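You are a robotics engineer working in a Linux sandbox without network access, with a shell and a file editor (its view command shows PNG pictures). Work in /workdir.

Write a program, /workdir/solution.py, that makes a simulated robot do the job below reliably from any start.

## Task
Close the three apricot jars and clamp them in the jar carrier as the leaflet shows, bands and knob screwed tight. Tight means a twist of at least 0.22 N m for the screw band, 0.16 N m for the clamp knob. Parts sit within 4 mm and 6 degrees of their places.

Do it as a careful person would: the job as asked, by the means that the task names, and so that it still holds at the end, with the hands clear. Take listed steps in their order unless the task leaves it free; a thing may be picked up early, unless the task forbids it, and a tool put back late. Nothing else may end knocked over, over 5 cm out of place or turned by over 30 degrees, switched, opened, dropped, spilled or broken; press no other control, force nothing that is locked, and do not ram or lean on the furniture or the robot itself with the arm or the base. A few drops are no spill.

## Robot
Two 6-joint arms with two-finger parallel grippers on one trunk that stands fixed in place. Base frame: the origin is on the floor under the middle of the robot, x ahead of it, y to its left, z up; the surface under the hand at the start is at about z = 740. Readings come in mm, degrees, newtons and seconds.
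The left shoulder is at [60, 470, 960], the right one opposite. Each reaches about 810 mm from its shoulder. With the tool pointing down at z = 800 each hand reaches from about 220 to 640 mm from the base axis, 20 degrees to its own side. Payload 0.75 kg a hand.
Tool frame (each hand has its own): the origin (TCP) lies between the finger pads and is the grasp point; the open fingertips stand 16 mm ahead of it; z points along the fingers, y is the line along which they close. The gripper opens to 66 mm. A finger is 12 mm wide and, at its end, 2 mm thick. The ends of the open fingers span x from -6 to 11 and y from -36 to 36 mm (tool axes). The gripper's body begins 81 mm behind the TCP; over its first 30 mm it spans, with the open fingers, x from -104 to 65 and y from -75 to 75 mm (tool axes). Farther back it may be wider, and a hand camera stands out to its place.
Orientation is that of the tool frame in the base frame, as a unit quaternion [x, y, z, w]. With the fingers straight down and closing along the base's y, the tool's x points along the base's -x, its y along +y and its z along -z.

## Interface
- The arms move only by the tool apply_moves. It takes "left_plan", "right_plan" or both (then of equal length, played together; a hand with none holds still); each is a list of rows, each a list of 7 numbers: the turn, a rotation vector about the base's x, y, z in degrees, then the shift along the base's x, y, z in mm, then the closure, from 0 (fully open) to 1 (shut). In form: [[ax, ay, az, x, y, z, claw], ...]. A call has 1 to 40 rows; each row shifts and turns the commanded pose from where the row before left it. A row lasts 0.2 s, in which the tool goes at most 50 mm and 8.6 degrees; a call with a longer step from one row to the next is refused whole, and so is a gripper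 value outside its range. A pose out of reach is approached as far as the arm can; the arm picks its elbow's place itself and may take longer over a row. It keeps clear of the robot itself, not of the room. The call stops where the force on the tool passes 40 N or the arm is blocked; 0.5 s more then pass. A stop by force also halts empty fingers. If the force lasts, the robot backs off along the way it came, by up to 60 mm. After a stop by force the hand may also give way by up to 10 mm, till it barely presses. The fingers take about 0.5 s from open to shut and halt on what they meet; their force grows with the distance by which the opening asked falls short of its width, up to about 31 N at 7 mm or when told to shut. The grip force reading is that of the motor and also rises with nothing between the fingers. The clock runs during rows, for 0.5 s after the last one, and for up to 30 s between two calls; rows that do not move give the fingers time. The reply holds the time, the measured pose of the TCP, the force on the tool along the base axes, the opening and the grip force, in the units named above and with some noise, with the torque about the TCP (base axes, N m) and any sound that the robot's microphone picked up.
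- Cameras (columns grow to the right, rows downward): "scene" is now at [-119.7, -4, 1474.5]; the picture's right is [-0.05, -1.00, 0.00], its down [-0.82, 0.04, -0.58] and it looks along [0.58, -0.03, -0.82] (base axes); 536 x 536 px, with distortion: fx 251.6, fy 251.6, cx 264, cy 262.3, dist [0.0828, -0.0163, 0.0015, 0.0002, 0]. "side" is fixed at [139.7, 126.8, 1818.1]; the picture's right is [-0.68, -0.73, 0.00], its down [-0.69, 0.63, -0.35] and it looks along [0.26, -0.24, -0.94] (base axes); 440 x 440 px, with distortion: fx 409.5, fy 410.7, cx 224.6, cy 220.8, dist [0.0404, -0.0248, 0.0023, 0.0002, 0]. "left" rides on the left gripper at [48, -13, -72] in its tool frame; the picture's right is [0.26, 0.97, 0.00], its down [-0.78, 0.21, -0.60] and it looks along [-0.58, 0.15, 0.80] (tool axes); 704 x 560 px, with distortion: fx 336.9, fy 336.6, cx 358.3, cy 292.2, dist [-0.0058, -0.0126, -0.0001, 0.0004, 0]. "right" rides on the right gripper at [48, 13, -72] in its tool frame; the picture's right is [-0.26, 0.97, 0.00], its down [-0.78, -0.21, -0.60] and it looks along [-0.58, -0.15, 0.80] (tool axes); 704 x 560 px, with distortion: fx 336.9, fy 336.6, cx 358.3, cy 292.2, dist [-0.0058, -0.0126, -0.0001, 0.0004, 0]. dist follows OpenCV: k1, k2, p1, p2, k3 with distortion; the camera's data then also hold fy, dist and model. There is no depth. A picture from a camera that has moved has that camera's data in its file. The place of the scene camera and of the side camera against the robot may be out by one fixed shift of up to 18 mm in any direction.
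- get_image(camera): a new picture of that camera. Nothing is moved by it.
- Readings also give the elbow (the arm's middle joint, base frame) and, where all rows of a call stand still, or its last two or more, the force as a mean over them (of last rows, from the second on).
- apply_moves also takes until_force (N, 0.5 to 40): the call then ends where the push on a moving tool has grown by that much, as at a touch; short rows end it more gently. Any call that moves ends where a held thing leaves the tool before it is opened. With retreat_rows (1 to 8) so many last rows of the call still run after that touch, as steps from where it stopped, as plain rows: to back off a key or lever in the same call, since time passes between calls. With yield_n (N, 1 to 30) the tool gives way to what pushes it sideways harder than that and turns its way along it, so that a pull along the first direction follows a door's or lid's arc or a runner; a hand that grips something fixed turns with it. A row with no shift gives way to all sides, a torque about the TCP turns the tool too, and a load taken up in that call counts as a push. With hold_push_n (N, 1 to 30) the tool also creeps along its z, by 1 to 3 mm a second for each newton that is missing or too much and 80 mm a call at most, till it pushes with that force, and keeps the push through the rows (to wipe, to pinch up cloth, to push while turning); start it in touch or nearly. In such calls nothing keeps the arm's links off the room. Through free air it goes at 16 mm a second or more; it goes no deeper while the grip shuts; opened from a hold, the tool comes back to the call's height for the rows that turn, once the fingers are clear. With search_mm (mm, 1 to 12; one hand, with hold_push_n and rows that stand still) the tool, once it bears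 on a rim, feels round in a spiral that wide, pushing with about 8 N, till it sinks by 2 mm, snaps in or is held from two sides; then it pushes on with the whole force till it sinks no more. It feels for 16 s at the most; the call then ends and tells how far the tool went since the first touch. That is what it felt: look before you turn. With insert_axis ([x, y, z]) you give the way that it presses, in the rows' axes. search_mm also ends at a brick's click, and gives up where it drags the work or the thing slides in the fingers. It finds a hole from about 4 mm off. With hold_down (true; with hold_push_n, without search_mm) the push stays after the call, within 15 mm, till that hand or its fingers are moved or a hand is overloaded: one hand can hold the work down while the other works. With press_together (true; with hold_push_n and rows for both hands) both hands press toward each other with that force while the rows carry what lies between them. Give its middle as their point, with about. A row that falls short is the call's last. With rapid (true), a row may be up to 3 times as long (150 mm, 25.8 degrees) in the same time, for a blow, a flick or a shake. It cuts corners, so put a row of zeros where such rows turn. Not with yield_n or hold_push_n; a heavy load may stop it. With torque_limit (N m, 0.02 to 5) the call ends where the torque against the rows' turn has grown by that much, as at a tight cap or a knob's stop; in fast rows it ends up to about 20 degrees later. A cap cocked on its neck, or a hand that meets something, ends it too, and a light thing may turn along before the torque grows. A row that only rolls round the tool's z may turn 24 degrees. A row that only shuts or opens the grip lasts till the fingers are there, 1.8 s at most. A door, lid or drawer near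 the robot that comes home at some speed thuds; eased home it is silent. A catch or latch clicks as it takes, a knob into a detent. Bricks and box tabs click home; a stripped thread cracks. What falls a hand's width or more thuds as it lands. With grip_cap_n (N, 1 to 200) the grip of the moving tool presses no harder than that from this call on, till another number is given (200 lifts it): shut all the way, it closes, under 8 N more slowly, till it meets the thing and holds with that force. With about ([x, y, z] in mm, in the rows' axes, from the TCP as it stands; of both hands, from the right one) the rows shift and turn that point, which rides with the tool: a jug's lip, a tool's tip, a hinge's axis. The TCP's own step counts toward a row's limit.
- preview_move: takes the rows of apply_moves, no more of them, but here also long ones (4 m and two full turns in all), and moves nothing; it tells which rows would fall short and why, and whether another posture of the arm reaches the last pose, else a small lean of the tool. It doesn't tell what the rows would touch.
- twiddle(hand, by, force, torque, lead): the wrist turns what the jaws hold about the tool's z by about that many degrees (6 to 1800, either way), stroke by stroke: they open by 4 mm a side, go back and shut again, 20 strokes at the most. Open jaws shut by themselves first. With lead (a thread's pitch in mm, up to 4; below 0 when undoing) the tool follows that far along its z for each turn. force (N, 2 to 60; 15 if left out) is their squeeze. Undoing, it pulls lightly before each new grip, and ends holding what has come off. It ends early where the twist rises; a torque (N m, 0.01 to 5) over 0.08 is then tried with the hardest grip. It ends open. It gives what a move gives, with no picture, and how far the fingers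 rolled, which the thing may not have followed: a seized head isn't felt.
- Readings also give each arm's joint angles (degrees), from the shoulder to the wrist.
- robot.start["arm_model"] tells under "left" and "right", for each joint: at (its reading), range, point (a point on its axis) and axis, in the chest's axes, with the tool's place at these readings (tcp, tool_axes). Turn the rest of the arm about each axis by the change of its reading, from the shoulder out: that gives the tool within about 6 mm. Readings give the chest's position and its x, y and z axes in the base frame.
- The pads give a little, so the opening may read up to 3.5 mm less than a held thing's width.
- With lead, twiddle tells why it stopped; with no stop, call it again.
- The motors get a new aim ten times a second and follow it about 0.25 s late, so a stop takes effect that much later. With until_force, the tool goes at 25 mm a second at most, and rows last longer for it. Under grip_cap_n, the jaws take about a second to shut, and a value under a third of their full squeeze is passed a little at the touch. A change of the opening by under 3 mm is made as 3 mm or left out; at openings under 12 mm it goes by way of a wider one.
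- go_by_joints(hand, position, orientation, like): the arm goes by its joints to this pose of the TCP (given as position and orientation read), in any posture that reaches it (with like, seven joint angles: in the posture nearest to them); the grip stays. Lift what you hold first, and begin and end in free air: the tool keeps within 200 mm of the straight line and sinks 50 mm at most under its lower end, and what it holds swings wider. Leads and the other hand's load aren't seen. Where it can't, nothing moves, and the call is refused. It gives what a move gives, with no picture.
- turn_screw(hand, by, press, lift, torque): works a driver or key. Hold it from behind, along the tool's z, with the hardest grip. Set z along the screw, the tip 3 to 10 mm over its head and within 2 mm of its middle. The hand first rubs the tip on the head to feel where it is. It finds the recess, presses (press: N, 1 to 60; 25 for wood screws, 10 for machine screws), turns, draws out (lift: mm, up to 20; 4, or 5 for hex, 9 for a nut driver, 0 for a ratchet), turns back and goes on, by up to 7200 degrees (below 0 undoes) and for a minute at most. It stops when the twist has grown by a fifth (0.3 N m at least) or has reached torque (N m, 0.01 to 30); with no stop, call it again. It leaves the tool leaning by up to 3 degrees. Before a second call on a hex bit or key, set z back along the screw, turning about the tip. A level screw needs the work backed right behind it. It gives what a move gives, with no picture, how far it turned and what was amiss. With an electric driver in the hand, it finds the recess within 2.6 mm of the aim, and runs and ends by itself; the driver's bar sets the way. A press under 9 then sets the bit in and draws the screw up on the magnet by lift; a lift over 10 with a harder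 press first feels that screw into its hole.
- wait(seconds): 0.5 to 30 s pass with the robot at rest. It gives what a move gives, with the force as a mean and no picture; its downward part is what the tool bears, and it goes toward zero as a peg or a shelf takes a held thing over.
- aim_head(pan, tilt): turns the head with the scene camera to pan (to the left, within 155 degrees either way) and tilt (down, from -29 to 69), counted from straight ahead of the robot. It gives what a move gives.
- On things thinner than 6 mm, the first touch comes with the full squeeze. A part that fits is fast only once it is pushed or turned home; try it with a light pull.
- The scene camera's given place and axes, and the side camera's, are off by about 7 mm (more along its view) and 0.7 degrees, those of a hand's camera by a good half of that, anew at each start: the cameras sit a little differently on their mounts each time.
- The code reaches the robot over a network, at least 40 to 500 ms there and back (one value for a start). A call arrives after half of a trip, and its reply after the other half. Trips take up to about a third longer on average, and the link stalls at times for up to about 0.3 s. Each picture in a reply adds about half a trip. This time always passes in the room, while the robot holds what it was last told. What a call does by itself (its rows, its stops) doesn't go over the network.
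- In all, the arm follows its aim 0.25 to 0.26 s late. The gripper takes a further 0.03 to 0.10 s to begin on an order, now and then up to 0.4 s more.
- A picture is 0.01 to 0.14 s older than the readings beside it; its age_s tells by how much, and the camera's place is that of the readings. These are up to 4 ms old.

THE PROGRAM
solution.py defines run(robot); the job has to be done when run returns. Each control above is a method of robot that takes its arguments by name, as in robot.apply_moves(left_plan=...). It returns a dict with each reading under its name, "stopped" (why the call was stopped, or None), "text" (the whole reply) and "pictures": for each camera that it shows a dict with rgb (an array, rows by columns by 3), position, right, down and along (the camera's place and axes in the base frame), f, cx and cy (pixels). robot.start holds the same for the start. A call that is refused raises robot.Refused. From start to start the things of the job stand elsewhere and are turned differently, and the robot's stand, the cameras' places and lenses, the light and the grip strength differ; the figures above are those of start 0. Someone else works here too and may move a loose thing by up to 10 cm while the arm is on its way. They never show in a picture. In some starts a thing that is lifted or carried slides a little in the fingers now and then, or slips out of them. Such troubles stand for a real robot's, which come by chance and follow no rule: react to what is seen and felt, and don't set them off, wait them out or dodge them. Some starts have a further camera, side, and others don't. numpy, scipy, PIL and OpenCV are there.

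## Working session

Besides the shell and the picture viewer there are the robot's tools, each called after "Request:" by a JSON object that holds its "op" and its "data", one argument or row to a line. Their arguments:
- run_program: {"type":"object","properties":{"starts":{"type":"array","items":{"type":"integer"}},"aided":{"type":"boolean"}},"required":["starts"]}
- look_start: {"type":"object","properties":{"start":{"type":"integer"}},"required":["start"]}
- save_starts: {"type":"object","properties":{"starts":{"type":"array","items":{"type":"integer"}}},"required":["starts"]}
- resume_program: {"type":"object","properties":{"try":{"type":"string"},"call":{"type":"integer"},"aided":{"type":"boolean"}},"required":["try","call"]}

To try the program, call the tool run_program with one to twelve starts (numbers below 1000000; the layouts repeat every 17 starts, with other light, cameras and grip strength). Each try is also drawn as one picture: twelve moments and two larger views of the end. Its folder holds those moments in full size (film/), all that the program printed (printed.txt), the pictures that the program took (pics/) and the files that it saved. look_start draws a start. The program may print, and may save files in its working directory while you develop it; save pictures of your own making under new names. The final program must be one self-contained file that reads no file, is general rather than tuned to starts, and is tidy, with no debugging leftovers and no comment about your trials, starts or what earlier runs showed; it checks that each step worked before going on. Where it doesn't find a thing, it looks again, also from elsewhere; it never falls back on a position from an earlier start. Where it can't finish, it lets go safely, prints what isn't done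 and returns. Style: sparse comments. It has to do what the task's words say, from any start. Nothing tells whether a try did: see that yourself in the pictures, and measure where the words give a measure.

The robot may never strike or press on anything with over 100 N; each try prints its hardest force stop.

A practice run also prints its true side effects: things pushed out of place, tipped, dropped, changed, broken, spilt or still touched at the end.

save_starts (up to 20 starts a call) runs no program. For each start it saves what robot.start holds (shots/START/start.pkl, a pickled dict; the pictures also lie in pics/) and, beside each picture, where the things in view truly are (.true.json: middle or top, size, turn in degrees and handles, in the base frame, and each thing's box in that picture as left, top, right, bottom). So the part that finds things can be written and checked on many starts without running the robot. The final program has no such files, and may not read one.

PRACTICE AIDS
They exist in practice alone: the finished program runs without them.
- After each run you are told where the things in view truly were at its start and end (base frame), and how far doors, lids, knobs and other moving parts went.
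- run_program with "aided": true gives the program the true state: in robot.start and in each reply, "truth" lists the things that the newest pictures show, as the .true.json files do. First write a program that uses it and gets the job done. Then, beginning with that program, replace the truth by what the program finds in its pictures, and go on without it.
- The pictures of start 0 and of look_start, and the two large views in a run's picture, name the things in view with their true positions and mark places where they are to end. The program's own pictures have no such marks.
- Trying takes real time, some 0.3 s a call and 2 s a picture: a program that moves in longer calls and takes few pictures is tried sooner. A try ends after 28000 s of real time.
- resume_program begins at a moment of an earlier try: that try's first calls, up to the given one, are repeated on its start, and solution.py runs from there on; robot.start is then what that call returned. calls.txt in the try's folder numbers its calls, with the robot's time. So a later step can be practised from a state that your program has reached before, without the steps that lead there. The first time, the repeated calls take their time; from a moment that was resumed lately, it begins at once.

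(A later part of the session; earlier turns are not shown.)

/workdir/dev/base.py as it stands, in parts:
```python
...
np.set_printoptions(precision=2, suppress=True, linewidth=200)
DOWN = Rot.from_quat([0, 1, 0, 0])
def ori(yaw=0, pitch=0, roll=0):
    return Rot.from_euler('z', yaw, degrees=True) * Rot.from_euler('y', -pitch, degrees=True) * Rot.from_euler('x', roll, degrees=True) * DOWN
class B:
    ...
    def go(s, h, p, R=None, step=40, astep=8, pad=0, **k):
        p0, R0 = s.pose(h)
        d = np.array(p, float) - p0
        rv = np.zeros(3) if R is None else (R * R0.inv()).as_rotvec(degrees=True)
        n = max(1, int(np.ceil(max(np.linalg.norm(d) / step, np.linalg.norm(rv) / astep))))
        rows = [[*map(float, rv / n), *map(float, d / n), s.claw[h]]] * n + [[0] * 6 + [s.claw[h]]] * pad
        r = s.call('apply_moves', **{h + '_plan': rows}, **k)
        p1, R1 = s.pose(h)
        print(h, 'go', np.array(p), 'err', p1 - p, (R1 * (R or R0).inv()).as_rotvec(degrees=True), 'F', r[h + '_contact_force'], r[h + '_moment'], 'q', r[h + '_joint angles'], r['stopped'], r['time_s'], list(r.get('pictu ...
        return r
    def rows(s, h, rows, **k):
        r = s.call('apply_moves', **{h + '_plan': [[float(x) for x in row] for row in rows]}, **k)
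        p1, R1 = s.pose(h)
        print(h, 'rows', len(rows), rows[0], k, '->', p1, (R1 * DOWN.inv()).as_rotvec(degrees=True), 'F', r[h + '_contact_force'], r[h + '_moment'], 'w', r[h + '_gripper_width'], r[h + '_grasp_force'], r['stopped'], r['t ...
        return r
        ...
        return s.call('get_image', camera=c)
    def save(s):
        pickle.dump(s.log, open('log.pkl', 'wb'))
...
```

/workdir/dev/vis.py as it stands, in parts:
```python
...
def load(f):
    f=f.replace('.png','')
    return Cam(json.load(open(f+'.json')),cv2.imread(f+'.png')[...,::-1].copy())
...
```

View /workdir/tmp/a.png

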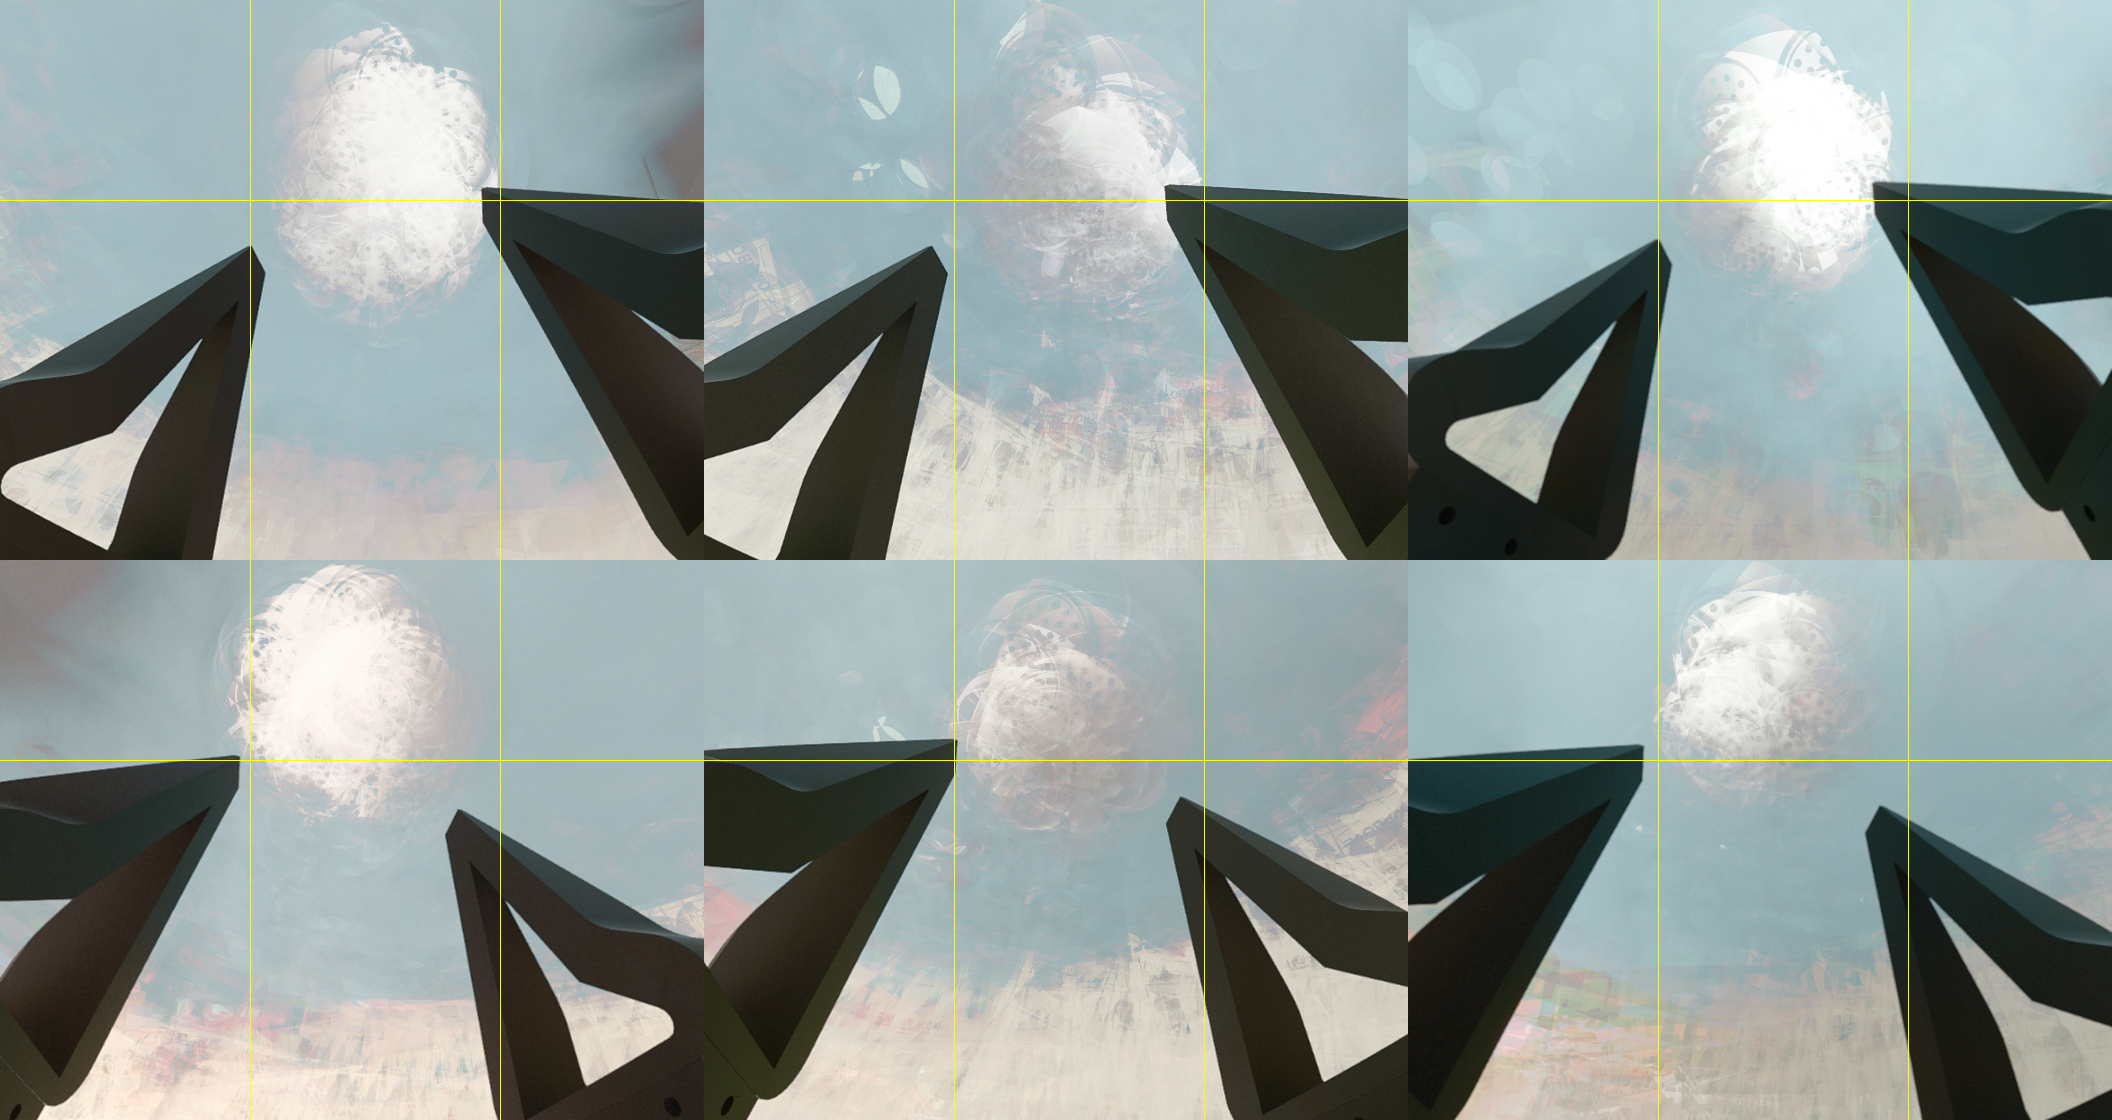

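```bash
cd /workdir; cat dev/base.py | sed 's/^        print(h, /        s.pr(h, /' > dev/b2.py; python3 - <<'E'
s=open('/workdir/dev/b2.py').read()
s=s.replace("    def save(s):","    def pr(s, *a):\n        print(*a, file=OUT, flush=True)\n    def save(s):").replace("DOWN = Rot","OUT = open('out.txt', 'w')\nDOWN = Rot",1)
open('/workdir/dev/base.py','w').write(s)
E
cat dev/base.py > solution.py; cat >> solution.py <<'E'
def run(robot):
    b = B(robot)
    h = 'right'
    b.go('left', [300, 420, 1020], ori(0))
    b.go(h, [340, -40, 930], ori(55))
    for i in range(3): b.rows(h, [[0] * 7])
    b.rows(h, [[0] * 7] * 10)
    for ax in (5, 3, 4):
        for s, n in ((1, 8), (-1, 16), (1, 8)):
            for i in range(n):
                r = [0] * 7; r[ax] = 2 * s
                b.rows(h, [r, [0] * 7])
    for ax in (0, 1, 2):
        for s, n in ((1, 5), (-1, 10), (1, 5)):
            for i in range(n):
                r = [0] * 7; r[ax] = .6 * s
                b.rows(h, [r, [0] * 7])
    b.save()
E
```

```text
(no output)
```

Request:
{"op": "run_program", "data": {
  "starts": [2]
}}

```text
start 2: the program ran to its end; ended at 186 s after 162 calls; force stops 0; side effects: none; picture: runs/004_start2/film.png
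truly, at the start (base frame, mm): jar carrier middle [322.0, -8.0, 806.0], turned -107.0 degrees; apricot jar middle [558.0, 253.0, 785.0], turned -51.0 degrees; sealing lid middle [456.0, -439.0, 746.0], turned 53.0 degrees; apricot jar middle [416.0, 312.0, 785.0], turned -140.0 degrees; sealing lid middle [655.0, -175.0, 746.0], turned -157.0 degrees; apricot jar middle [520.0, 368.0, 785.0], turned -161.0 degrees; sealing lid middle [302.0, -317.0, 746.0], turned -44.0 degrees; clamp star middle [592.0, 21.0, 748.0], turned 115.0 degrees; screw band middle [539.0, -178.0, 750.0], turned 121.0 degrees; screw band middle [724.0, -322.0, 750.0], turned 127.0 degrees; screw band middle [457.0, -276.0, 750.0], turned -89.0 degrees; clamp knob middle [661.0, -418.0, 754.0], turned -81.0 degrees
truly, at the end (base frame, mm): jar carrier middle [322.0, -8.0, 806.0], turned -107.0 degrees; apricot jar middle [558.0, 253.0, 785.0], turned -51.0 degrees; sealing lid middle [456.0, -439.0, 746.0], turned 53.0 degrees; apricot jar middle [416.0, 312.0, 785.0], turned -140.0 degrees; sealing lid middle [655.0, -175.0, 746.0], turned -157.0 degrees; apricot jar middle [520.0, 368.0, 785.0], turned -161.0 degrees; sealing lid middle [302.0, -317.0, 746.0], turned -44.0 degrees; clamp star middle [592.0, 21.0, 748.0], turned 115.0 degrees; screw band middle [539.0, -178.0, 750.0], turned 121.0 degrees; screw band middle [724.0, -322.0, 750.0], turned 127.0 degrees; screw band middle [457.0, -276.0, 750.0], turned -89.0 degrees; clamp knob middle [661.0, -418.0, 754.0], turned -81.0 degrees
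```

```bash
cd /workdir; cat > dev/kin.py <<'E'
import numpy as np
from scipy.spatial.transform import Rotation as Rot
np.set_printoptions(precision=2, suppress=True, linewidth=200)
def fk(h,q):
    s=-1 if h=='left' else 1; y=-470*s
    P=np.array([[60,y,912],[60,y,960],[119.55,y,1260],[119.55,y,1460],[119.55,y,1560],[119.55,y,1664.7],[119.55,y,1759.75]],float)
    A=np.array([[0,0,s],[0,1,0],[0,1,0],[0,0,s],[0,1,0],[0,0,s]],float); T=np.eye(3)
    for j in range(6):
        R=Rot.from_rotvec(A[j]*np.radians(q[j])).as_matrix()
        P[j+1:]=(P[j+1:]-P[j])@R.T+P[j];A[j+1:]=A[j+1:]@R.T;T=R@T
    return P,A,T
def jac(P,A): return np.array([np.r_[A[j],np.cross(A[j],P[6]-P[j])/57.29578] for j in range(6)]).T
def ik(h,p,R,q):
    q=np.array(q,float)
    for i in range(30):
        P,A,T=fk(h,q); e=np.r_[Rot.from_matrix(R@T.T).as_rotvec(degrees=True),p-P[6]]
        d=np.linalg.solve(jac(P,A),e); q+=d/max(1,abs(d).max()/15)
        if abs(d).max()<1e-4: break
    return q
E
cat > dev/t6.py <<'E'
import sys,pickle; sys.path.insert(0,'dev')
from kin import *
s=pickle.load(open('shots/2/start.pkl','rb')); L=pickle.load(open(sys.argv[1]+'/log.pkl','rb'))
h='right'; p=np.array(s[h+'_position']); R=Rot.from_quat(s[h+'_orientation'])
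for i,(n,k,r) in enumerate(L):
    if h+'_plan' not in k: continue
    for row in k[h+'_plan']:
        p=p+row[3:6]; R=Rot.from_rotvec(row[:3],degrees=True)*R
    q=np.delete(r[h+'_joint angles'],2); qc=ik(h,p,R.as_matrix(),q); qm=ik(h,np.array(r[h+'_position']),Rot.from_quat(r[h+'_orientation']).as_matrix(),q)
    P,A,T=fk(h,q);F=np.array(r[h+'_contact_force']);M=np.array(r[h+'_moment'])
    tau=np.array([A[j]@(M+np.cross((P[6]-P[j])/1000,F)) for j in range(6)])
    if i<40 or i%3==0: print(i,np.array(k[h+'_plan'][0][:6]),'err',np.round(r[h+'_position']-p,1),'dq',qm-qc,'tau',tau)
E
python3 dev/t6.py runs/004_start2
```

```text
1 [  0.11  -0.06   7.84 -12.37  34.61 -13.43] err [-4.  -1.3 -0.6] dq [ 0.15 -0.58  1.11  0.37 -0.35  0.42] tau [-0.06  0.54  3.33 -0.12  2.44 -0.02]
2 [0. 0. 0. 0. 0. 0.] err [-3.4 -0.1 -0.7] dq [ 0.17 -0.27  0.6   0.37 -0.15  0.19] tau [ 0.69  1.03  3.68  0.21  2.51 -0.03]
3 [0. 0. 0. 0. 0. 0.] err [-3.3 -0.1 -0.6] dq [ 0.16 -0.26  0.57  0.37 -0.12  0.18] tau [ 0.16  0.94  3.4   0.02  2.35 -0.  ]
4 [0. 0. 0. 0. 0. 0.] err [-3.2  0.  -0.6] dq [ 0.16 -0.23  0.51  0.37 -0.1   0.17] tau [-0.01  0.46  3.03 -0.01  2.23  0.03]
5 [0. 0. 0. 0. 0. 0.] err [-3.1  0.2 -0.6] dq [ 0.16 -0.18  0.42  0.37 -0.06  0.18] tau [ 0.01  0.73  2.59 -0.02  1.74  0.02]
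6 [0. 0. 0. 0. 0. 2.] err [-2.9  0.  -0.9] dq [ 0.11 -0.1   0.35  0.43  0.04  0.02] tau [ 0.43  1.04  3.66  0.14  2.49 -0.  ]
7 [0. 0. 0. 0. 0. 2.] err [-2.5 -0.7 -2.5] dq [ 0.04 -0.01  0.5   0.39 -0.05 -0.04] tau [-0.12  0.97  2.48 -0.07  1.51 -0.01]
8 [0. 0. 0. 0. 0. 2.] err [-2.8 -0.9 -3.1] dq [ 0.04  0.01  0.58  0.44 -0.05 -0.05] tau [-0.14  1.94  3.51 -0.08  1.9   0.02]
9 [0. 0. 0. 0. 0. 2.] err [-3.1 -1.2 -4.4] dq [ 0.1   0.13  0.63  0.3  -0.01  0.04] tau [-0.13  1.08  2.21 -0.03  1.21  0.07]
10 [0. 0. 0. 0. 0. 2.] err [-2.9 -1.2 -5.8] dq [ 0.08  0.19  0.79  0.3  -0.23  0.02] tau [ 0.39  1.39  2.85  0.11  1.61 -0.01]
11 [0. 0. 0. 0. 0. 2.] err [-1.7 -1.8 -5.4] dq [-0.07  0.21  0.69  0.3  -0.14 -0.03] tau [ 0.13  1.64  2.95  0.02  1.59 -0.  ]
12 [0. 0. 0. 0. 0. 2.] err [-1.4 -0.9 -4.8] dq [-0.09  0.22  0.54  0.44 -0.22 -0.07] tau [0.39 1.74 3.31 0.12 1.86 0.01]
13 [0. 0. 0. 0. 0. 2.] err [-1.9 -1.6 -6.6] dq [-0.1   0.28  0.79  0.45 -0.27 -0.07] tau [ 0.46  1.48  1.56  0.17  0.47 -0.  ]
14 [ 0.  0.  0.  0.  0. -2.] err [-1.8 -1.6 -4.5] dq [-0.1   0.24  0.46  0.45  0.1  -0.08] tau [ 0.06  0.17 -0.09  0.02 -0.08  0.  ]
15 [ 0.  0.  0.  0.  0. -2.] err [-1.4 -0.8 -2.5] dq [-0.09  0.18  0.17  0.44  0.19 -0.07] tau [-0.18 -0.58 -1.51 -0.07 -0.85  0.03]
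16 [ 0.  0.  0.  0.  0. -2.] err [-1.4 -0.8 -2.3] dq [-0.07  0.1   0.28  0.38  0.07 -0.04] tau [-0.   -1.41 -2.74 -0.   -1.53  0.02]
17 [ 0.  0.  0.  0.  0. -2.] err [-2.  -1.3 -2.6] dq [-0.06  0.02  0.48  0.44  0.05 -0.05] tau [-0.02 -0.88 -2.24 -0.03 -1.34 -0.01]
18 [ 0.  0.  0.  0.  0. -2.] err [-1.6 -0.8 -0.7] dq [-0.05  0.02  0.1   0.38  0.32 -0.02] tau [ 0.14 -0.85 -1.39  0.03 -0.61  0.  ]
19 [ 0.  0.  0.  0.  0. -2.] err [-1.1 -0.7 -0.1] dq [-0.11 -0.04  0.09  0.43  0.24 -0.09] tau [ 0.09 -1.29 -1.92  0.03 -0.84  0.03]
20 [ 0.  0.  0.  0.  0. -2.] err [-1.1 -0.9  0.4] dq [-0.12 -0.1   0.09  0.43  0.29 -0.1 ] tau [-0.31 -1.09 -1.72 -0.13 -0.77  0.  ]
21 [ 0.  0.  0.  0.  0. -2.] err [-1.1 -1.1  0.7] dq [-0.13 -0.14  0.12  0.43  0.32 -0.12] tau [-0.1  -1.32 -1.96 -0.02 -0.86  0.  ]
22 [ 0.  0.  0.  0.  0. -2.] err [-1.2 -0.9  1.5] dq [-0.1  -0.35  0.32  0.42  0.06 -0.09] tau [-0.01 -1.53 -1.72 -0.02 -0.55  0.  ]
23 [ 0.  0.  0.  0.  0. -2.] err [-1.1 -0.9  2. ] dq [-0.11 -0.36  0.24  0.42  0.16 -0.11] tau [ 0.12 -1.75 -1.91 -0.   -0.6  -0.05]
24 [ 0.  0.  0.  0.  0. -2.] err [-1.2 -1.1  2.1] dq [-0.12 -0.41  0.31  0.42  0.13 -0.11] tau [ 0.46 -1.1  -0.61  0.19  0.17  0.02]
25 [ 0.  0.  0.  0.  0. -2.] err [-1.1 -0.7  3.6] dq [-0.1  -0.39 -0.03  0.42  0.44 -0.1 ] tau [ 0.19 -2.1  -1.53  0.11 -0.07  0.04]
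26 [ 0.  0.  0.  0.  0. -2.] err [-1.1 -0.9  3.2] dq [-0.13 -0.53  0.31  0.46  0.1  -0.14] tau [-0.18 -2.32 -1.72 -0.05 -0.16  0.03]
27 [ 0.  0.  0.  0.  0. -2.] err [-1.1 -1.   3.5] dq [-0.14 -0.57  0.31  0.46  0.14 -0.15] tau [ 0.27 -1.95 -1.37  0.13 -0.05  0.  ]
28 [ 0.  0.  0.  0.  0. -2.] err [-1.1 -0.9  3.7] dq [-0.11 -0.64  0.39  0.41  0.02 -0.11] tau [-0.23 -1.69 -1.06 -0.08  0.11 -0.02]
29 [ 0.  0.  0.  0.  0. -2.] err [-1.1 -1.2  3.9] dq [-0.13 -0.7   0.47  0.41  0.01 -0.13] tau [-0.17 -2.   -1.31 -0.09  0.02  0.01]
30 [0. 0. 0. 0. 0. 2.] err [-1.1 -1.1  1.3] dq [-0.14 -0.49  0.6   0.47 -0.24 -0.16] tau [ 0.24 -1.15 -0.17  0.08  0.37 -0.  ]
31 [0. 0. 0. 0. 0. 2.] err [-2.  -2.3 -0.8] dq [-0.12 -0.41  0.88  0.43 -0.18 -0.13] tau [-0.03  1.16  3.77 -0.    2.46  0.01]
32 [0. 0. 0. 0. 0. 2.] err [-2.  -2.4 -1.4] dq [-0.15 -0.33  0.85  0.49 -0.13 -0.16] tau [0.01 1.11 3.15 0.02 1.98 0.03]
33 [0. 0. 0. 0. 0. 2.] err [-2.1 -2.5 -2.7] dq [-0.14 -0.31  1.07  0.49 -0.37 -0.16] tau [-0.33  1.27  3.46 -0.11  2.16  0.03]
34 [0. 0. 0. 0. 0. 2.] err [-2.1 -2.4 -3.2] dq [-0.12 -0.15  0.89  0.44 -0.19 -0.12] tau [-0.03  1.29  3.04 -0.05  1.79 -0.02]
35 [0. 0. 0. 0. 0. 2.] err [-2.1 -2.6 -4.7] dq [-0.13 -0.14  1.15  0.44 -0.47 -0.14] tau [0.37 1.77 3.07 0.15 1.55 0.02]
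36 [0. 0. 0. 0. 0. 2.] err [-1.8 -2.1 -3.9] dq [-0.13 -0.04  0.83  0.44 -0.25 -0.13] tau [0.03 1.6  3.45 0.   2.03 0.02]
37 [0. 0. 0. 0. 0. 2.] err [-1.9 -2.5 -5. ] dq [-0.15  0.11  0.78  0.45 -0.09 -0.15] tau [0.28 1.67 2.88 0.09 1.48 0.01]
38 [0. 0. 0. 2. 0. 0.] err [-3.  -1.7 -3.1] dq [ 0.03 -0.23  1.01  0.38 -0.33 -0.06] tau [0.12 1.66 3.41 0.05 1.97 0.01]
39 [0. 0. 0. 2. 0. 0.] err [-2.8 -1.8 -0.9] dq [-0.01 -0.44  0.94  0.43 -0.21 -0.  ] tau [ 0.11  1.59  3.93  0.06  2.46 -0.  ]
42 [0. 0. 0. 2. 0. 0.] err [-1.4 -1.6 -0.7] dq [-0.11 -0.32  0.69  0.37 -0.18 -0.19] tau [-0.04  1.58  4.   -0.09  2.63  0.05]
45 [0. 0. 0. 2. 0. 0.] err [-2.4 -1.2 -1.1] dq [-0.02 -0.49  1.08  0.41 -0.54 -0.1 ] tau [ 0.27  1.54  3.93 -0.03  2.58 -0.02]
48 [ 0.  0.  0. -2.  0.  0.] err [ 1.4 -2.  -4.8] dq [-0.42  0.41  0.21  0.43 -0.07 -0.5 ] tau [-0.17 -1.58 -3.1  -0.12 -1.75 -0.04]
51 [ 0.  0.  0. -2.  0.  0.] err [  1.3  -2.9 -11.2] dq [-0.46  1.22  0.06  0.41  0.2  -0.55] tau [ 0.36 -0.34 -4.15  0.12 -3.29 -0.01]
54 [ 0.  0.  0. -2.  0.  0.] err [ -0.6  -2.3 -11. ] dq [-0.25  1.08  0.27  0.44  0.12 -0.35] tau [ 0.2  -0.64 -4.57  0.03 -3.43 -0.03]
57 [ 0.  0.  0. -2.  0.  0.] err [  0.3  -2.3 -11.3] dq [-0.32  1.12  0.26  0.39 -0.02 -0.42] tau [ 0.15 -0.53 -4.33  0.01 -3.29 -0.01]
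60 [ 0.  0.  0. -2.  0.  0.] err [  0.6  -1.5 -10.6] dq [-0.34  1.23 -0.05  0.51  0.12 -0.46] tau [-0.02 -0.78 -4.5  -0.   -3.29 -0.01]
63 [0. 0. 0. 2. 0. 0.] err [ -1.9  -2.5 -10.7] dq [-0.17  0.76  0.79  0.51 -0.24 -0.18] tau [ 0.2   1.36 -0.36  0.01 -0.98  0.  ]
66 [0. 0. 0. 2. 0. 0.] err [-2.6 -2.1 -5.4] dq [-0.04  0.04  0.97  0.41 -0.32 -0.13] tau [-0.02  1.72  2.57 -0.02  1.15 -0.  ]
69 [0. 0. 0. 2. 0. 0.] err [-2.9 -2.3 -0.1] dq [-0.05 -0.69  1.21  0.47 -0.39 -0.15] tau [ 0.58  1.35  4.04  0.14  2.65 -0.03]
72 [0. 0. 0. 0. 2. 0.] err [-0.  -2.2 -0.3] dq [-0.31 -0.32  0.61  0.47 -0.17 -0.31] tau [0.32 1.27 3.76 0.08 2.5  0.01]
75 [0. 0. 0. 0. 2. 0.] err [ 0.9 -3.1 -0.3] dq [-0.48 -0.45  0.84  0.57 -0.32 -0.58] tau [-0.05  1.43  3.97 -0.08  2.67  0.01]
78 [ 0.  0.  0.  0. -2.  0.] err [-0.1 -0.7 -0.5] dq [-0.25 -0.09  0.25  0.57 -0.09 -0.34] tau [-0.02 -0.62  0.02 -0.    0.45 -0.01]
81 [ 0.  0.  0.  0. -2.  0.] err [ -1.5  -0.8 -10.7] dq [-0.1   1.11  0.13  0.49  0.07 -0.09] tau [-0.29 -1.11 -4.29 -0.1  -3.09 -0.01]
84 [ 0.  0.  0.  0. -2.  0.] err [ -1.6  -0.6 -12.1] dq [-0.06  1.32  0.05  0.44  0.09 -0.15] tau [ 0.07 -0.56 -4.56  0.02 -3.54  0.03]
87 [ 0.  0.  0.  0. -2.  0.] err [ -1.9  -0.7 -11.3] dq [-0.03  1.24  0.06  0.43  0.17 -0.03] tau [ 0.44 -0.35 -4.43  0.22 -3.47  0.03]
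90 [ 0.  0.  0.  0. -2.  0.] err [ -1.6  -0.9 -11.3] dq [-0.05  1.17  0.2   0.37  0.   -0.04] tau [ 0.14 -0.27 -4.04  0.1  -3.11  0.03]
93 [ 0.  0.  0.  0. -2.  0.] err [ -1.4  -0.6 -10.9] dq [-0.11  1.27 -0.03  0.51  0.18 -0.24] tau [ 0.12  0.14 -3.1   0.03 -2.5  -0.01]
96 [0. 0. 0. 0. 2. 0.] err [-0.2 -3.1 -5.3] dq [-0.37  0.13  0.82  0.49 -0.29 -0.49] tau [-0.72  1.21  2.55 -0.31  1.37 -0.02]
99 [0. 0. 0. 0. 2. 0.] err [ 0.6 -3.2 -0.4] dq [-0.48 -0.45  0.85  0.58 -0.32 -0.5 ] tau [ 0.09  1.11  3.79 -0.    2.54 -0.02]
102 [0.6 0.  0.  0.  0.  0. ] err [-0.1 -0.6 -0.1] dq [-0.13  0.01  0.01  0.28  0.15 -0.1 ] tau [-0.03 -0.71 -0.68 -0.12 -0.03 -0.01]
105 [0.6 0.  0.  0.  0.  0. ] err [ -1.2  -1.7 -10. ] dq [-0.07  1.04  0.13  0.19  0.25  0.12] tau [ 0.12 -0.2  -3.81  0.02 -2.96  0.01]
108 [-0.6  0.   0.   0.   0.   0. ] err [-0.7 -3.4 -9. ] dq [-0.35  0.37  1.11  0.54 -0.54 -0.5 ] tau [ 0.12  1.64  2.01  0.08  0.72 -0.04]
111 [-0.6  0.   0.   0.   0.   0. ] err [-0.7 -2.5 -0.4] dq [-0.31 -0.49  0.93  0.58 -0.36 -0.17] tau [ 0.02  1.28  3.95  0.04  2.61 -0.02]
114 [-0.6  0.   0.   0.   0.   0. ] err [-0.9 -2.6 -0.7] dq [-0.26 -0.64  1.25  0.49 -0.66 -0.09] tau [ 0.32  0.65  3.53  0.22  2.62 -0.03]
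117 [0.6 0.  0.  0.  0.  0. ] err [ 0.4 -1.  -2.1] dq [-0.22 -0.09  0.56  0.33 -0.49 -0.18] tau [-0.18 -0.58 -0.61 -0.13 -0.36 -0.02]
120 [0.6 0.  0.  0.  0.  0. ] err [ -1.6  -1.2 -10.7] dq [-0.01  1.1   0.17  0.22  0.13  0.04] tau [-0.11 -0.56 -4.24 -0.14 -3.27  0.03]
123 [0.  0.6 0.  0.  0.  0. ] err [ -2.2  -2.3 -11. ] dq [-0.08  0.56  1.17  0.36 -0.66 -0.08] tau [-0.01  1.76  0.68 -0.08 -0.49 -0.02]
126 [0.  0.6 0.  0.  0.  0. ] err [-1.5 -1.6 -1.7] dq [-0.06 -0.26  0.8   0.25 -0.3  -0.03] tau [ 0.03  1.29  3.37 -0.19  2.15 -0.01]
129 [ 0.  -0.6  0.   0.   0.   0. ] err [ 0.1 -1.8 -5.8] dq [-0.33  0.66 -0.    0.55  0.32 -0.44] tau [-0.09  0.37 -0.05  0.05 -0.27  0.01]
132 [ 0.  -0.6  0.   0.   0.   0. ] err [ -0.1  -1.3 -11.3] dq [-0.26  1.17  0.16  0.5  -0.08 -0.27] tau [-0.08 -0.87 -4.42  0.07 -3.24 -0.  ]
135 [ 0.  -0.6  0.   0.   0.   0. ] err [ -0.   -2.3 -10.8] dq [-0.31  1.    0.36  0.44 -0.08 -0.39] tau [ 0.08 -0.4  -4.33  0.06 -3.32  0.05]
138 [0.  0.6 0.  0.  0.  0. ] err [ -1.8  -1.6 -10.9] dq [ 0.01  0.46  1.32  0.16 -1.09 -0.01] tau [-0.04  1.01 -1.51 -0.15 -1.97 -0.01]
141 [0.  0.6 0.  0.  0.  0. ] err [-1.8 -1.9 -2.2] dq [-0.11 -0.28  0.91  0.43 -0.34 -0.21] tau [-0.05  1.92  3.51 -0.15  1.91  0.01]
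144 [0.  0.  0.6 0.  0.  0. ] err [-1.6 -1.8 -0.6] dq [-0.12 -0.29  0.62  0.42 -0.03 -0.11] tau [ 0.01  1.5   3.58 -0.09  2.23 -0.03]
147 [ 0.   0.  -0.6  0.   0.   0. ] err [-1.5 -1.6 -0.5] dq [-0.1  -0.32  0.65  0.37 -0.13 -0.55] tau [ 0.14 -0.02  1.3  -0.04  1.15 -0.01]
150 [ 0.   0.  -0.6  0.   0.   0. ] err [-1.4 -1.5 -0.6] dq [-0.13 -0.21  0.48  0.43  0.02 -0.54] tau [ 0.38 -0.26  0.84  0.09  0.88 -0.03]
153 [ 0.   0.  -0.6  0.   0.   0. ] err [-1.3 -1.3 -1.1] dq [-0.12 -0.15  0.47  0.43 -0.04 -0.49] tau [ 0.59 -0.17  0.86  0.15  0.84 -0.07]
156 [ 0.   0.  -0.6  0.   0.   0. ] err [-1.2 -1.3 -1.2] dq [-0.13 -0.13  0.47  0.44 -0.05 -0.67] tau [ 0.2   0.62  1.42 -0.05  0.94 -0.03]
159 [0.  0.  0.6 0.  0.  0. ] err [-1.1 -1.3 -1.3] dq [-0.14 -0.11  0.45  0.43 -0.05  0.2 ] tau [ 0.01 -0.39 -0.15 -0.05  0.14  0.01]
```

```bash
cd /workdir; mkdir -p src; cat > src/a_geom.py <<'E'
import cv2
import numpy as np
from scipy import ndimage
from scipy.optimize import least_squares
from scipy.spatial import cKDTree
from scipy.spatial.transform import Rotation

HANDS = ('left', 'right')
UP = np.array([0., 0., 1.])
FLOOR_Z = 7.      # heights are over the table, lengths in mm
WELL_OFFSET = 52.


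def turn(vector):
    return Rotation.from_rotvec(vector, degrees=True).as_matrix()


def turn_of(matrix):
    return Rotation.from_matrix(matrix).as_rotvec(degrees=True)


def pose(rotation=np.eye(3), place=(0, 0, 0)):
    result = np.eye(4)
    result[:3, :3], result[:3, 3] = rotation, place
    return result


def shifted(frame, by):
    return pose(frame[:3, :3], frame[:3, 3] + by)


def apply(frame, points):
    return np.asarray(points, float) @ frame[:3, :3].T + frame[:3, 3]


def heading(angle):
    angle = np.radians(angle)
    return np.stack([np.cos(angle), np.sin(angle), 0 * angle], -1)


def bearing(vector):
    return np.degrees(np.arctan2(vector[1], vector[0]))


def wrap(angle, period=360.):
    return (angle + period / 2) % period - period / 2


def flat(vector):
    return np.linalg.norm(np.asarray(vector)[..., :2], axis=-1)


def downward(yaw, lean=0.):
    """Tool axes with the camera looking toward yaw and the fingers leaning that way."""
    return turn(UP * yaw) @ turn([0, 180 - lean, 0])


class Arm:
    """The arm's kinematics, with joint offsets and a camera mount found by calibration."""

    def __init__(self, start, hand):
        model = start['arm_model'][hand]
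        chest = pose(np.array(start['chest axes']).T, start['chest position'])
        self.joints = [j for j, axis in enumerate(model['axis']) if any(axis)]
        self.at, self.range, points, axes = (
            np.array(model[key], float)[self.joints] for key in ('at', 'range', 'point', 'axis'))
        self.points = apply(chest, points)
        self.axes = axes @ chest[:3, :3].T
        self.axes /= np.linalg.norm(self.axes, axis=1)[:, None]
        self.tool = chest @ pose(Rotation.from_matrix(np.array(model['tool_axes']).T).as_matrix(), model['tcp'])
        self.shoulder = self.points[1]
        self.hand_length = np.linalg.norm(self.tool[:3, 3] - self.points[4])
        self.error = np.zeros(12)
        self.mount = np.linalg.inv(self.tool) @ camera_pose(start['pictures'][hand])

    def chain(self, angles):
        frame, points, axes = np.eye(4), [], []
        for point, axis, rotation in zip(self.points, self.axes, turn(self.axes * (angles - self.at)[:, None])):
            points.append(apply(frame, point))
            axes.append(frame[:3, :3] @ axis)
            frame = frame @ pose(rotation, point - rotation @ point)
        return frame @ self.tool, np.array(points), np.array(axes)

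    def solve(self, goal, angles):
        angles = np.array(angles, float)
        for _ in range(40):
            tool, points, axes = self.chain(angles)
            miss = np.r_[turn_of(goal[:3, :3] @ tool[:3, :3].T), (goal - tool)[:3, 3] / 4]
            if np.abs(miss).max() < 1e-3:
                return angles
            jacobian = np.c_[axes, np.radians(np.cross(axes, tool[:3, 3] - points)) / 4]
            step = np.linalg.solve(jacobian @ jacobian.T + 1e-4 * np.eye(6), jacobian @ miss)
            angles += step / max(1, np.abs(step).max() / 20)
        return None

    def stretch(self, goal):
        return np.linalg.norm(goal[:3, 3] - self.hand_length * goal[:3, 2] - self.shoulder)

    def bend(self, angles, error=None):
        """What turns a pose as it is read into the true one."""
        error = self.error if error is None else error
        return self.chain(angles + error[:6])[0] @ np.linalg.inv(self.chain(angles)[0])

    def camera(self, angles, read, error=None):
        error = self.error if error is None else error
        return self.bend(angles, error) @ read @ pose(turn(error[6:9]), error[9:])


def camera_pose(picture):
    axes = np.array([picture['right'], picture['down'], picture['along']], float).T
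    return pose(Rotation.from_matrix(axes).as_matrix(), picture['position'])


class View:
    """A picture with its lens and the pose of its camera."""

    def __init__(self, picture):
        self.rgb = np.asarray(picture['rgb'])
        self.read = self.pose = camera_pose(picture)
        self.lens = np.array([[picture['f'], 0, picture['cx']],
                              [0, picture.get('fy', picture['f']), picture['cy']], [0, 0, 1.]])
        self.dist = np.array(picture.get('dist', np.zeros(5)), float)

    def project(self, points, frame=None):
        frame = self.pose if frame is None else frame
        local = (np.asarray(points, float) - frame[:3, 3]) @ frame[:3, :3]
        x, y = np.moveaxis(np.clip(local[..., :2] / np.maximum(local[..., 2:], 1), -1.6, 1.6), -1, 0)
        k1, k2, p1, p2, k3 = self.dist
        r = x * x + y * y
        gain = 1 + r * (k1 + r * (k2 + r * k3))
        bent = np.stack([x * gain + 2 * p1 * x * y + p2 * (r + 2 * x * x),
                         y * gain + 2 * p2 * x * y + p1 * (r + 2 * y * y)], -1)
        return bent * np.diag(self.lens)[:2] + self.lens[:2, 2]

    def on_plane(self, pixels, z):
        rays = cv2.undistortPoints(np.asarray(pixels, float).reshape(-1, 1, 2), self.lens, self.dist)[:, 0]
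        rays = np.c_[rays, np.ones(len(rays))] @ self.pose[:3, :3].T
        return self.pose[:3, 3] + rays * ((z - self.pose[2, 3]) / np.minimum(rays[:, 2:], -1e-3))


WELLS = WELL_OFFSET * heading(np.array([0., 120, 240]))
DOTS = np.vstack([well + np.vstack([np.zeros(3), 10 * heading(np.arange(30., 360, 60)),
                                    20 * heading(np.arange(0., 360, 30))]) for well in WELLS])


def dark_spots(view):
    grey = cv2.GaussianBlur(view.rgb.astype(np.float32).mean(2), (0, 0), .7)
    around = cv2.morphologyEx(grey, cv2.MORPH_CLOSE, cv2.getStructuringElement(cv2.MORPH_ELLIPSE, (17, 17)))
    depth = (around - grey) / (around + 8)
    weight = np.maximum(depth - np.maximum(.15, .55 * cv2.dilate(depth, np.ones((7, 7)))), 0)
    count, labels, stats, _ = cv2.connectedComponentsWithStats((weight > 0).astype(np.uint8), connectivity=4)
    width, height, area = stats[:, 2:].T
    round_ones = np.flatnonzero((area >= 4) & (area < 250) & (area > .45 * width * height)
                                & (np.maximum(width, height) < 3 * np.minimum(width, height)))
    return np.array(ndimage.center_of_mass(weight, labels, round_ones)).reshape(-1, 2)[:, ::-1]


def match_dots(view, middle, table):
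    """The dots in the floors of the wells: their numbers and pixels, and the carrier's pose as this view gives it."""
    pixels = dark_spots(view)
    if len(pixels) < 25:
        return None
    spots = view.on_plane(pixels, table + FLOOR_Z)[:, :2]
    near = flat(spots - middle[:2]) < 150
    pixels, spots = pixels[near], spots[near]
    gaps = flat(spots[:, None] - spots)
    votes = 2 * (np.abs(gaps - 10) < 1.5).sum(1) + (np.abs(gaps - 20) < 2).sum(1) - 2 * (np.abs(gaps - 16) < 2).sum(1)
    centres = spots[np.argsort(-votes)[:8]] @ [1, 1j]
    model, tree, best = DOTS[:, :2] @ [1, 1j], cKDTree(spots), []
    for first in centres:
        for second in centres:
            scale = (second - first) / (model[19] - model[0])
            if not .85 < abs(scale) < 1.15:
                continue
            guess = first + scale * (model - model[0])
            guess = np.c_[guess.real, guess.imag]
            for slack in (3.5, 2.5, 1.):
                gap, nearest = tree.query(guess)
                found = np.flatnonzero(gap < slack)
                warp = cv2.findHomography(DOTS[found, :2], spots[nearest[found]])[0] if len(found) >= 20 else None
                if warp is None:
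                    break
                guess = cv2.perspectiveTransform(DOTS[None, :, :2], warp)[0]
            else:
                if len(found) > len(best) and np.bincount(found // 19, minlength=3).min() >= 3:
                    best, seen, wells = found, pixels[nearest[found]], guess[::19]
    if len(best) < 28:
        return None
    return best, seen, np.r_[wells.mean(0), bearing(wells[0] - wells.mean(0))]


ERROR_SPREAD = np.array([1, .4, .4, 2.5, 1.5, 1.5, .6, .6, .6, 4, 4, 4.])


def calibrate(arms, sightings, stands, table):
    """Fits both arms' errors, the table's height and the carrier's poses (x, y, yaw) to all dots seen."""
    def misses(x):
        errors = dict(zip(HANDS, x[:24].reshape(2, 12)))
        result = [(x[:24] / np.tile(ERROR_SPREAD, 2)), [(x[24] - table) / 3]]
        for view, stand, numbers, pixels in sightings:
            px, py, yaw = x[25 + 3 * stand:28 + 3 * stand]
            dots = apply(pose(turn(UP * yaw), [px, py, x[24] + FLOOR_Z]), DOTS[numbers])
            frame = arms[view.hand].camera(view.angles, view.read, errors[view.hand])
            result.append((view.project(dots, frame) - pixels).ravel() / .6)
        return np.concatenate(result)

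    first = np.r_[arms['left'].error, arms['right'].error, table, np.ravel(stands)]
    fit = least_squares(misses, first, loss='soft_l1', f_scale=2., x_scale='jac', max_nfev=30)
    arms['left'].error, arms['right'].error = fit.x[:24].reshape(2, 12)
    return list(fit.x[25:].reshape(-1, 3)), fit.x[24], .6 * np.sqrt(np.mean(fit.fun[25:] ** 2))
E
cat > dev/t7.py <<'E'
import sys,pickle,time; exec(open('src/a_geom.py').read())
np.set_printoptions(precision=2, suppress=True, linewidth=200)
for st in (2,12,9):
    s=pickle.load(open(f'shots/{st}/start.pkl','rb')); L=pickle.load(open(f'runs/003_start{st}/log.pkl','rb'))
    t=L[0][2]['truth'][0]; arms={h:Arm(s,h) for h in HANDS}; S=[];stand=None; t0=time.time(); nf=0
    for n,k,r in L:
        if n!='get_image': last=r; continue
        h=k['camera']
        if h not in HANDS: continue
        v=View(r['pictures'][h]); v.hand=h; v.angles=np.array(last[h+'_joint angles'])[arms[h].joints]
        m=match_dots(v,np.array(t['centre']),740)
        if m is None: nf+=1; continue
        num,px,p=m
        if stand is None: stand=p
        k=int(round((p[2]-stand[2])/120))
        D=DOTS[num]@turn(UP*120*k).T; num=cKDTree(DOTS).query(D)[1]
        S.append((v,0,num,px))
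    print(st,len(S),nf,[len(x[2]) for x in S],time.time()-t0,t['centre'],wrap(t['yaw']+90,120))
    for sub in (S,S[::2],S[::4],S[1::4],S[2::4],S[::7]):
        for a in arms.values(): a.error=np.zeros(12)
        t0=time.time();o=calibrate(arms,sub,[stand],740.)
        print(len(sub),o[0][0],'%.2f %.2f'%o[1:],arms['left'].error,arms['right'].error,'%.1f'%(time.time()-t0))
E
python3 dev/t7.py
```

```text
2 44 0 [57, 57, 49, 50, 57, 57, 54, 50, 57, 54, 51, 53, 57, 57, 53, 54, 57, 46, 50, 57, 56, 50, 57, 53, 56, 57, 57, 56, 56, 48, 56, 54, 57, 55, 57, 52, 57, 54, 54, 57, 49, 50, 55, 57] 1.3895542621612549 [322.0, -8.0, 806.0] -17.0
44 [ 322.61   -8.53 -137.64] 740.86 0.19 [-1.18 -0.22 -0.09  3.59 -0.09  0.74 -0.41  0.43 -0.16  3.03  0.38 -3.57] [-0.84  0.25 -0.4   1.73  0.93  0.8  -0.23  0.11 -0.04 -2.73  0.96  1.71] 3.2
22 [ 321.93   -8.23 -137.6 ] 740.03 0.16 [-1.17 -0.11 -0.08  3.65 -0.07  1.34 -0.4   0.15  0.35  3.1   0.71 -3.91] [-0.78  0.2  -0.27  1.75  0.82  0.56 -0.23 -0.13  0.12 -1.89  0.6   2.16] 1.7
11 [ 321.67   -7.39 -137.56] 741.82 0.14 [-1.21 -0.36 -0.05  3.68  0.1   0.95 -0.64  0.34  0.03  3.09 -1.26 -3.93] [-0.7  -0.08 -0.2   1.71  0.78  0.66 -0.07 -0.11  0.06 -1.73  1.12  2.58] 0.8
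11 [ 323.75   -8.57 -137.76] 742.79 0.17 [-1.29 -0.39 -0.03  3.6  -0.09  0.7  -0.69  0.26 -0.04  3.91 -0.44 -3.75] [-0.91  0.02 -0.37  1.7   0.94  0.76 -0.19  0.16  0.1  -3.27  1.24  1.76] 0.9
11 [ 320.81   -8.72 -137.63] 739.58 0.12 [-0.99  0.03 -0.18  3.59 -0.02  1.15 -0.42  0.27  0.04  3.21  0.93 -4.38] [-0.78  0.13 -0.17  1.87  0.92  0.49 -0.56 -0.27  0.09 -1.43 -1.11  2.23] 0.8
7 [ 321.69   -8.74 -137.71] 741.06 0.12 [-1.21 -0.28 -0.03  3.74 -0.08  0.75 -0.37  0.31  0.    3.13  0.46 -3.54] [-0.79 -0.01 -0.13  1.78  0.81  0.61 -0.25 -0.02  0.19 -2.62  0.21  2.12] 0.4
12 44 0 [47, 54, 55, 57, 57, 57, 51, 49, 57, 57, 53, 57, 57, 46, 43, 55, 55, 57, 51, 51, 57, 55, 55, 52, 57, 54, 56, 55, 57, 50, 57, 49, 57, 47, 49, 55, 56, 41, 53, 42, 56, 50, 53, 54] 1.3969910144805908 [454.0, -11.0, 806.0] 3.0
44 [452.57 -13.24 123.08] 741.10 0.18 [-0.05 -0.2   0.24  1.11 -0.36  1.36 -0.19  0.36 -0.06 -1.56  4.43 -0.83] [-0.17 -0.03  0.26 -0.71  1.19  0.81 -0.08  0.08  0.5   3.35  1.34  3.97] 2.6
22 [453.02 -13.25 123.16] 741.24 0.17 [-0.09 -0.23  0.25  1.13 -0.39  1.33 -0.16  0.38 -0.1  -1.52  4.44 -0.65] [-0.24  0.01  0.19 -0.67  1.2   0.82 -0.06  0.18  0.35  3.22  1.56  3.94] 1.5
11 [453.69 -13.43 123.18] 741.41 0.15 [-0.14 -0.06 -0.1   1.13 -0.2   1.35 -0.19  0.25 -0.14 -0.93  4.22 -0.68] [-0.29 -0.    0.14 -0.67  1.24  0.79 -0.09  0.18  0.3   3.24  1.37  4.21] 0.6
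11 [452.79 -13.72 123.07] 741.43 0.16 [-0.04 -0.28  0.21  1.11 -0.31  1.4  -0.06  0.21 -0.11 -0.89  4.79  0.1 ] [-0.13 -0.01  0.15 -0.78  1.3   0.91 -0.25  0.14  0.48  2.74  0.2   3.93] 0.9
11 [452.07 -13.13 123.08] 741.11 0.14 [-0.03 -0.22  0.34  1.15 -0.42  1.57 -0.1   0.32  0.15 -1.8   5.2  -1.24] [-0.11  0.02  0.19 -0.73  1.25  1.01 -0.06  0.22  0.4   2.99  1.42  3.64] 0.7
7 [453.54 -12.8  123.33] 741.14 0.12 [-0.18 -0.07 -0.03  1.12 -0.21  1.56 -0.29  0.32 -0.01 -1.88  3.51 -0.96] [-0.2  -0.04  0.21 -0.71  1.15  0.69  0.01  0.2   0.32  2.91  1.93  4.73] 0.4
9 44 0 [49, 55, 56, 57, 50, 51, 50, 53, 50, 52, 57, 50, 53, 48, 48, 57, 50, 53, 47, 57, 49, 48, 50, 51, 51, 49, 53, 48, 53, 55, 55, 48, 49, 48, 55, 47, 52, 55, 55, 48, 51, 51, 57, 51] 1.3144757747650146 [411.0, -68.0, 806.0] -57.0
44 [ 412.51  -72.18 -177.55] 742.25 0.23 [ 0.76 -0.15 -0.2  -0.34 -1.96  1.14 -0.17  0.62 -0.07  0.06  1.24  4.85] [-0.4  -0.07  0.03 -0.55  0.73 -3.43 -0.35  0.63  0.12 -1.02  4.43 -4.41] 3.9
22 [ 412.67  -72.03 -177.49] 742.32 0.21 [ 0.75 -0.16 -0.17 -0.36 -1.98  1.26 -0.12  0.67  0.03 -0.49  1.63  4.74] [-0.36 -0.04 -0.01 -0.6   0.73 -3.34 -0.37  0.77  0.08 -1.61  4.39 -4.55] 1.9
11 [ 412.98  -72.64 -177.54] 740.38 0.15 [ 0.74  0.04 -0.13 -0.36 -2.17  1.27 -0.25  0.6   0.01 -0.07  1.19  4.97] [-0.37  0.15  0.01 -0.67  0.65 -3.18 -0.46  0.68 -0.03 -1.07  3.81 -4.54] 1.0
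11 [ 412.81  -72.34 -177.77] 740.59 0.17 [ 0.71 -0.52  0.39 -0.33 -2.33  1.12 -0.16  0.57  0.18 -0.46  0.01  7.06] [-0.46  0.23 -0.2  -0.54  0.79 -3.02 -0.51  0.81 -0.06 -1.    3.48 -4.55] 0.9
11 [ 412.77  -72.42 -177.58] 742.11 0.17 [ 0.87  0.16 -0.52 -0.52 -1.89  1.33 -0.19  0.55 -0.05  0.1   2.15  3.69] [-0.4  -0.05  0.07 -0.59  0.68 -3.37 -0.26  0.88  0.21 -2.32  5.01 -4.58] 0.7
7 [ 411.57  -72.41 -177.38] 740.65 0.13 [ 0.89  0.04 -0.14 -0.45 -2.13  1.66 -0.26  0.48  0.04  0.31  0.91  4.12] [-0.26 -0.1   0.26 -0.61  0.58 -3.29 -0.46  0.68  0.02 -1.25  3.45 -3.9 ] 0.7
```

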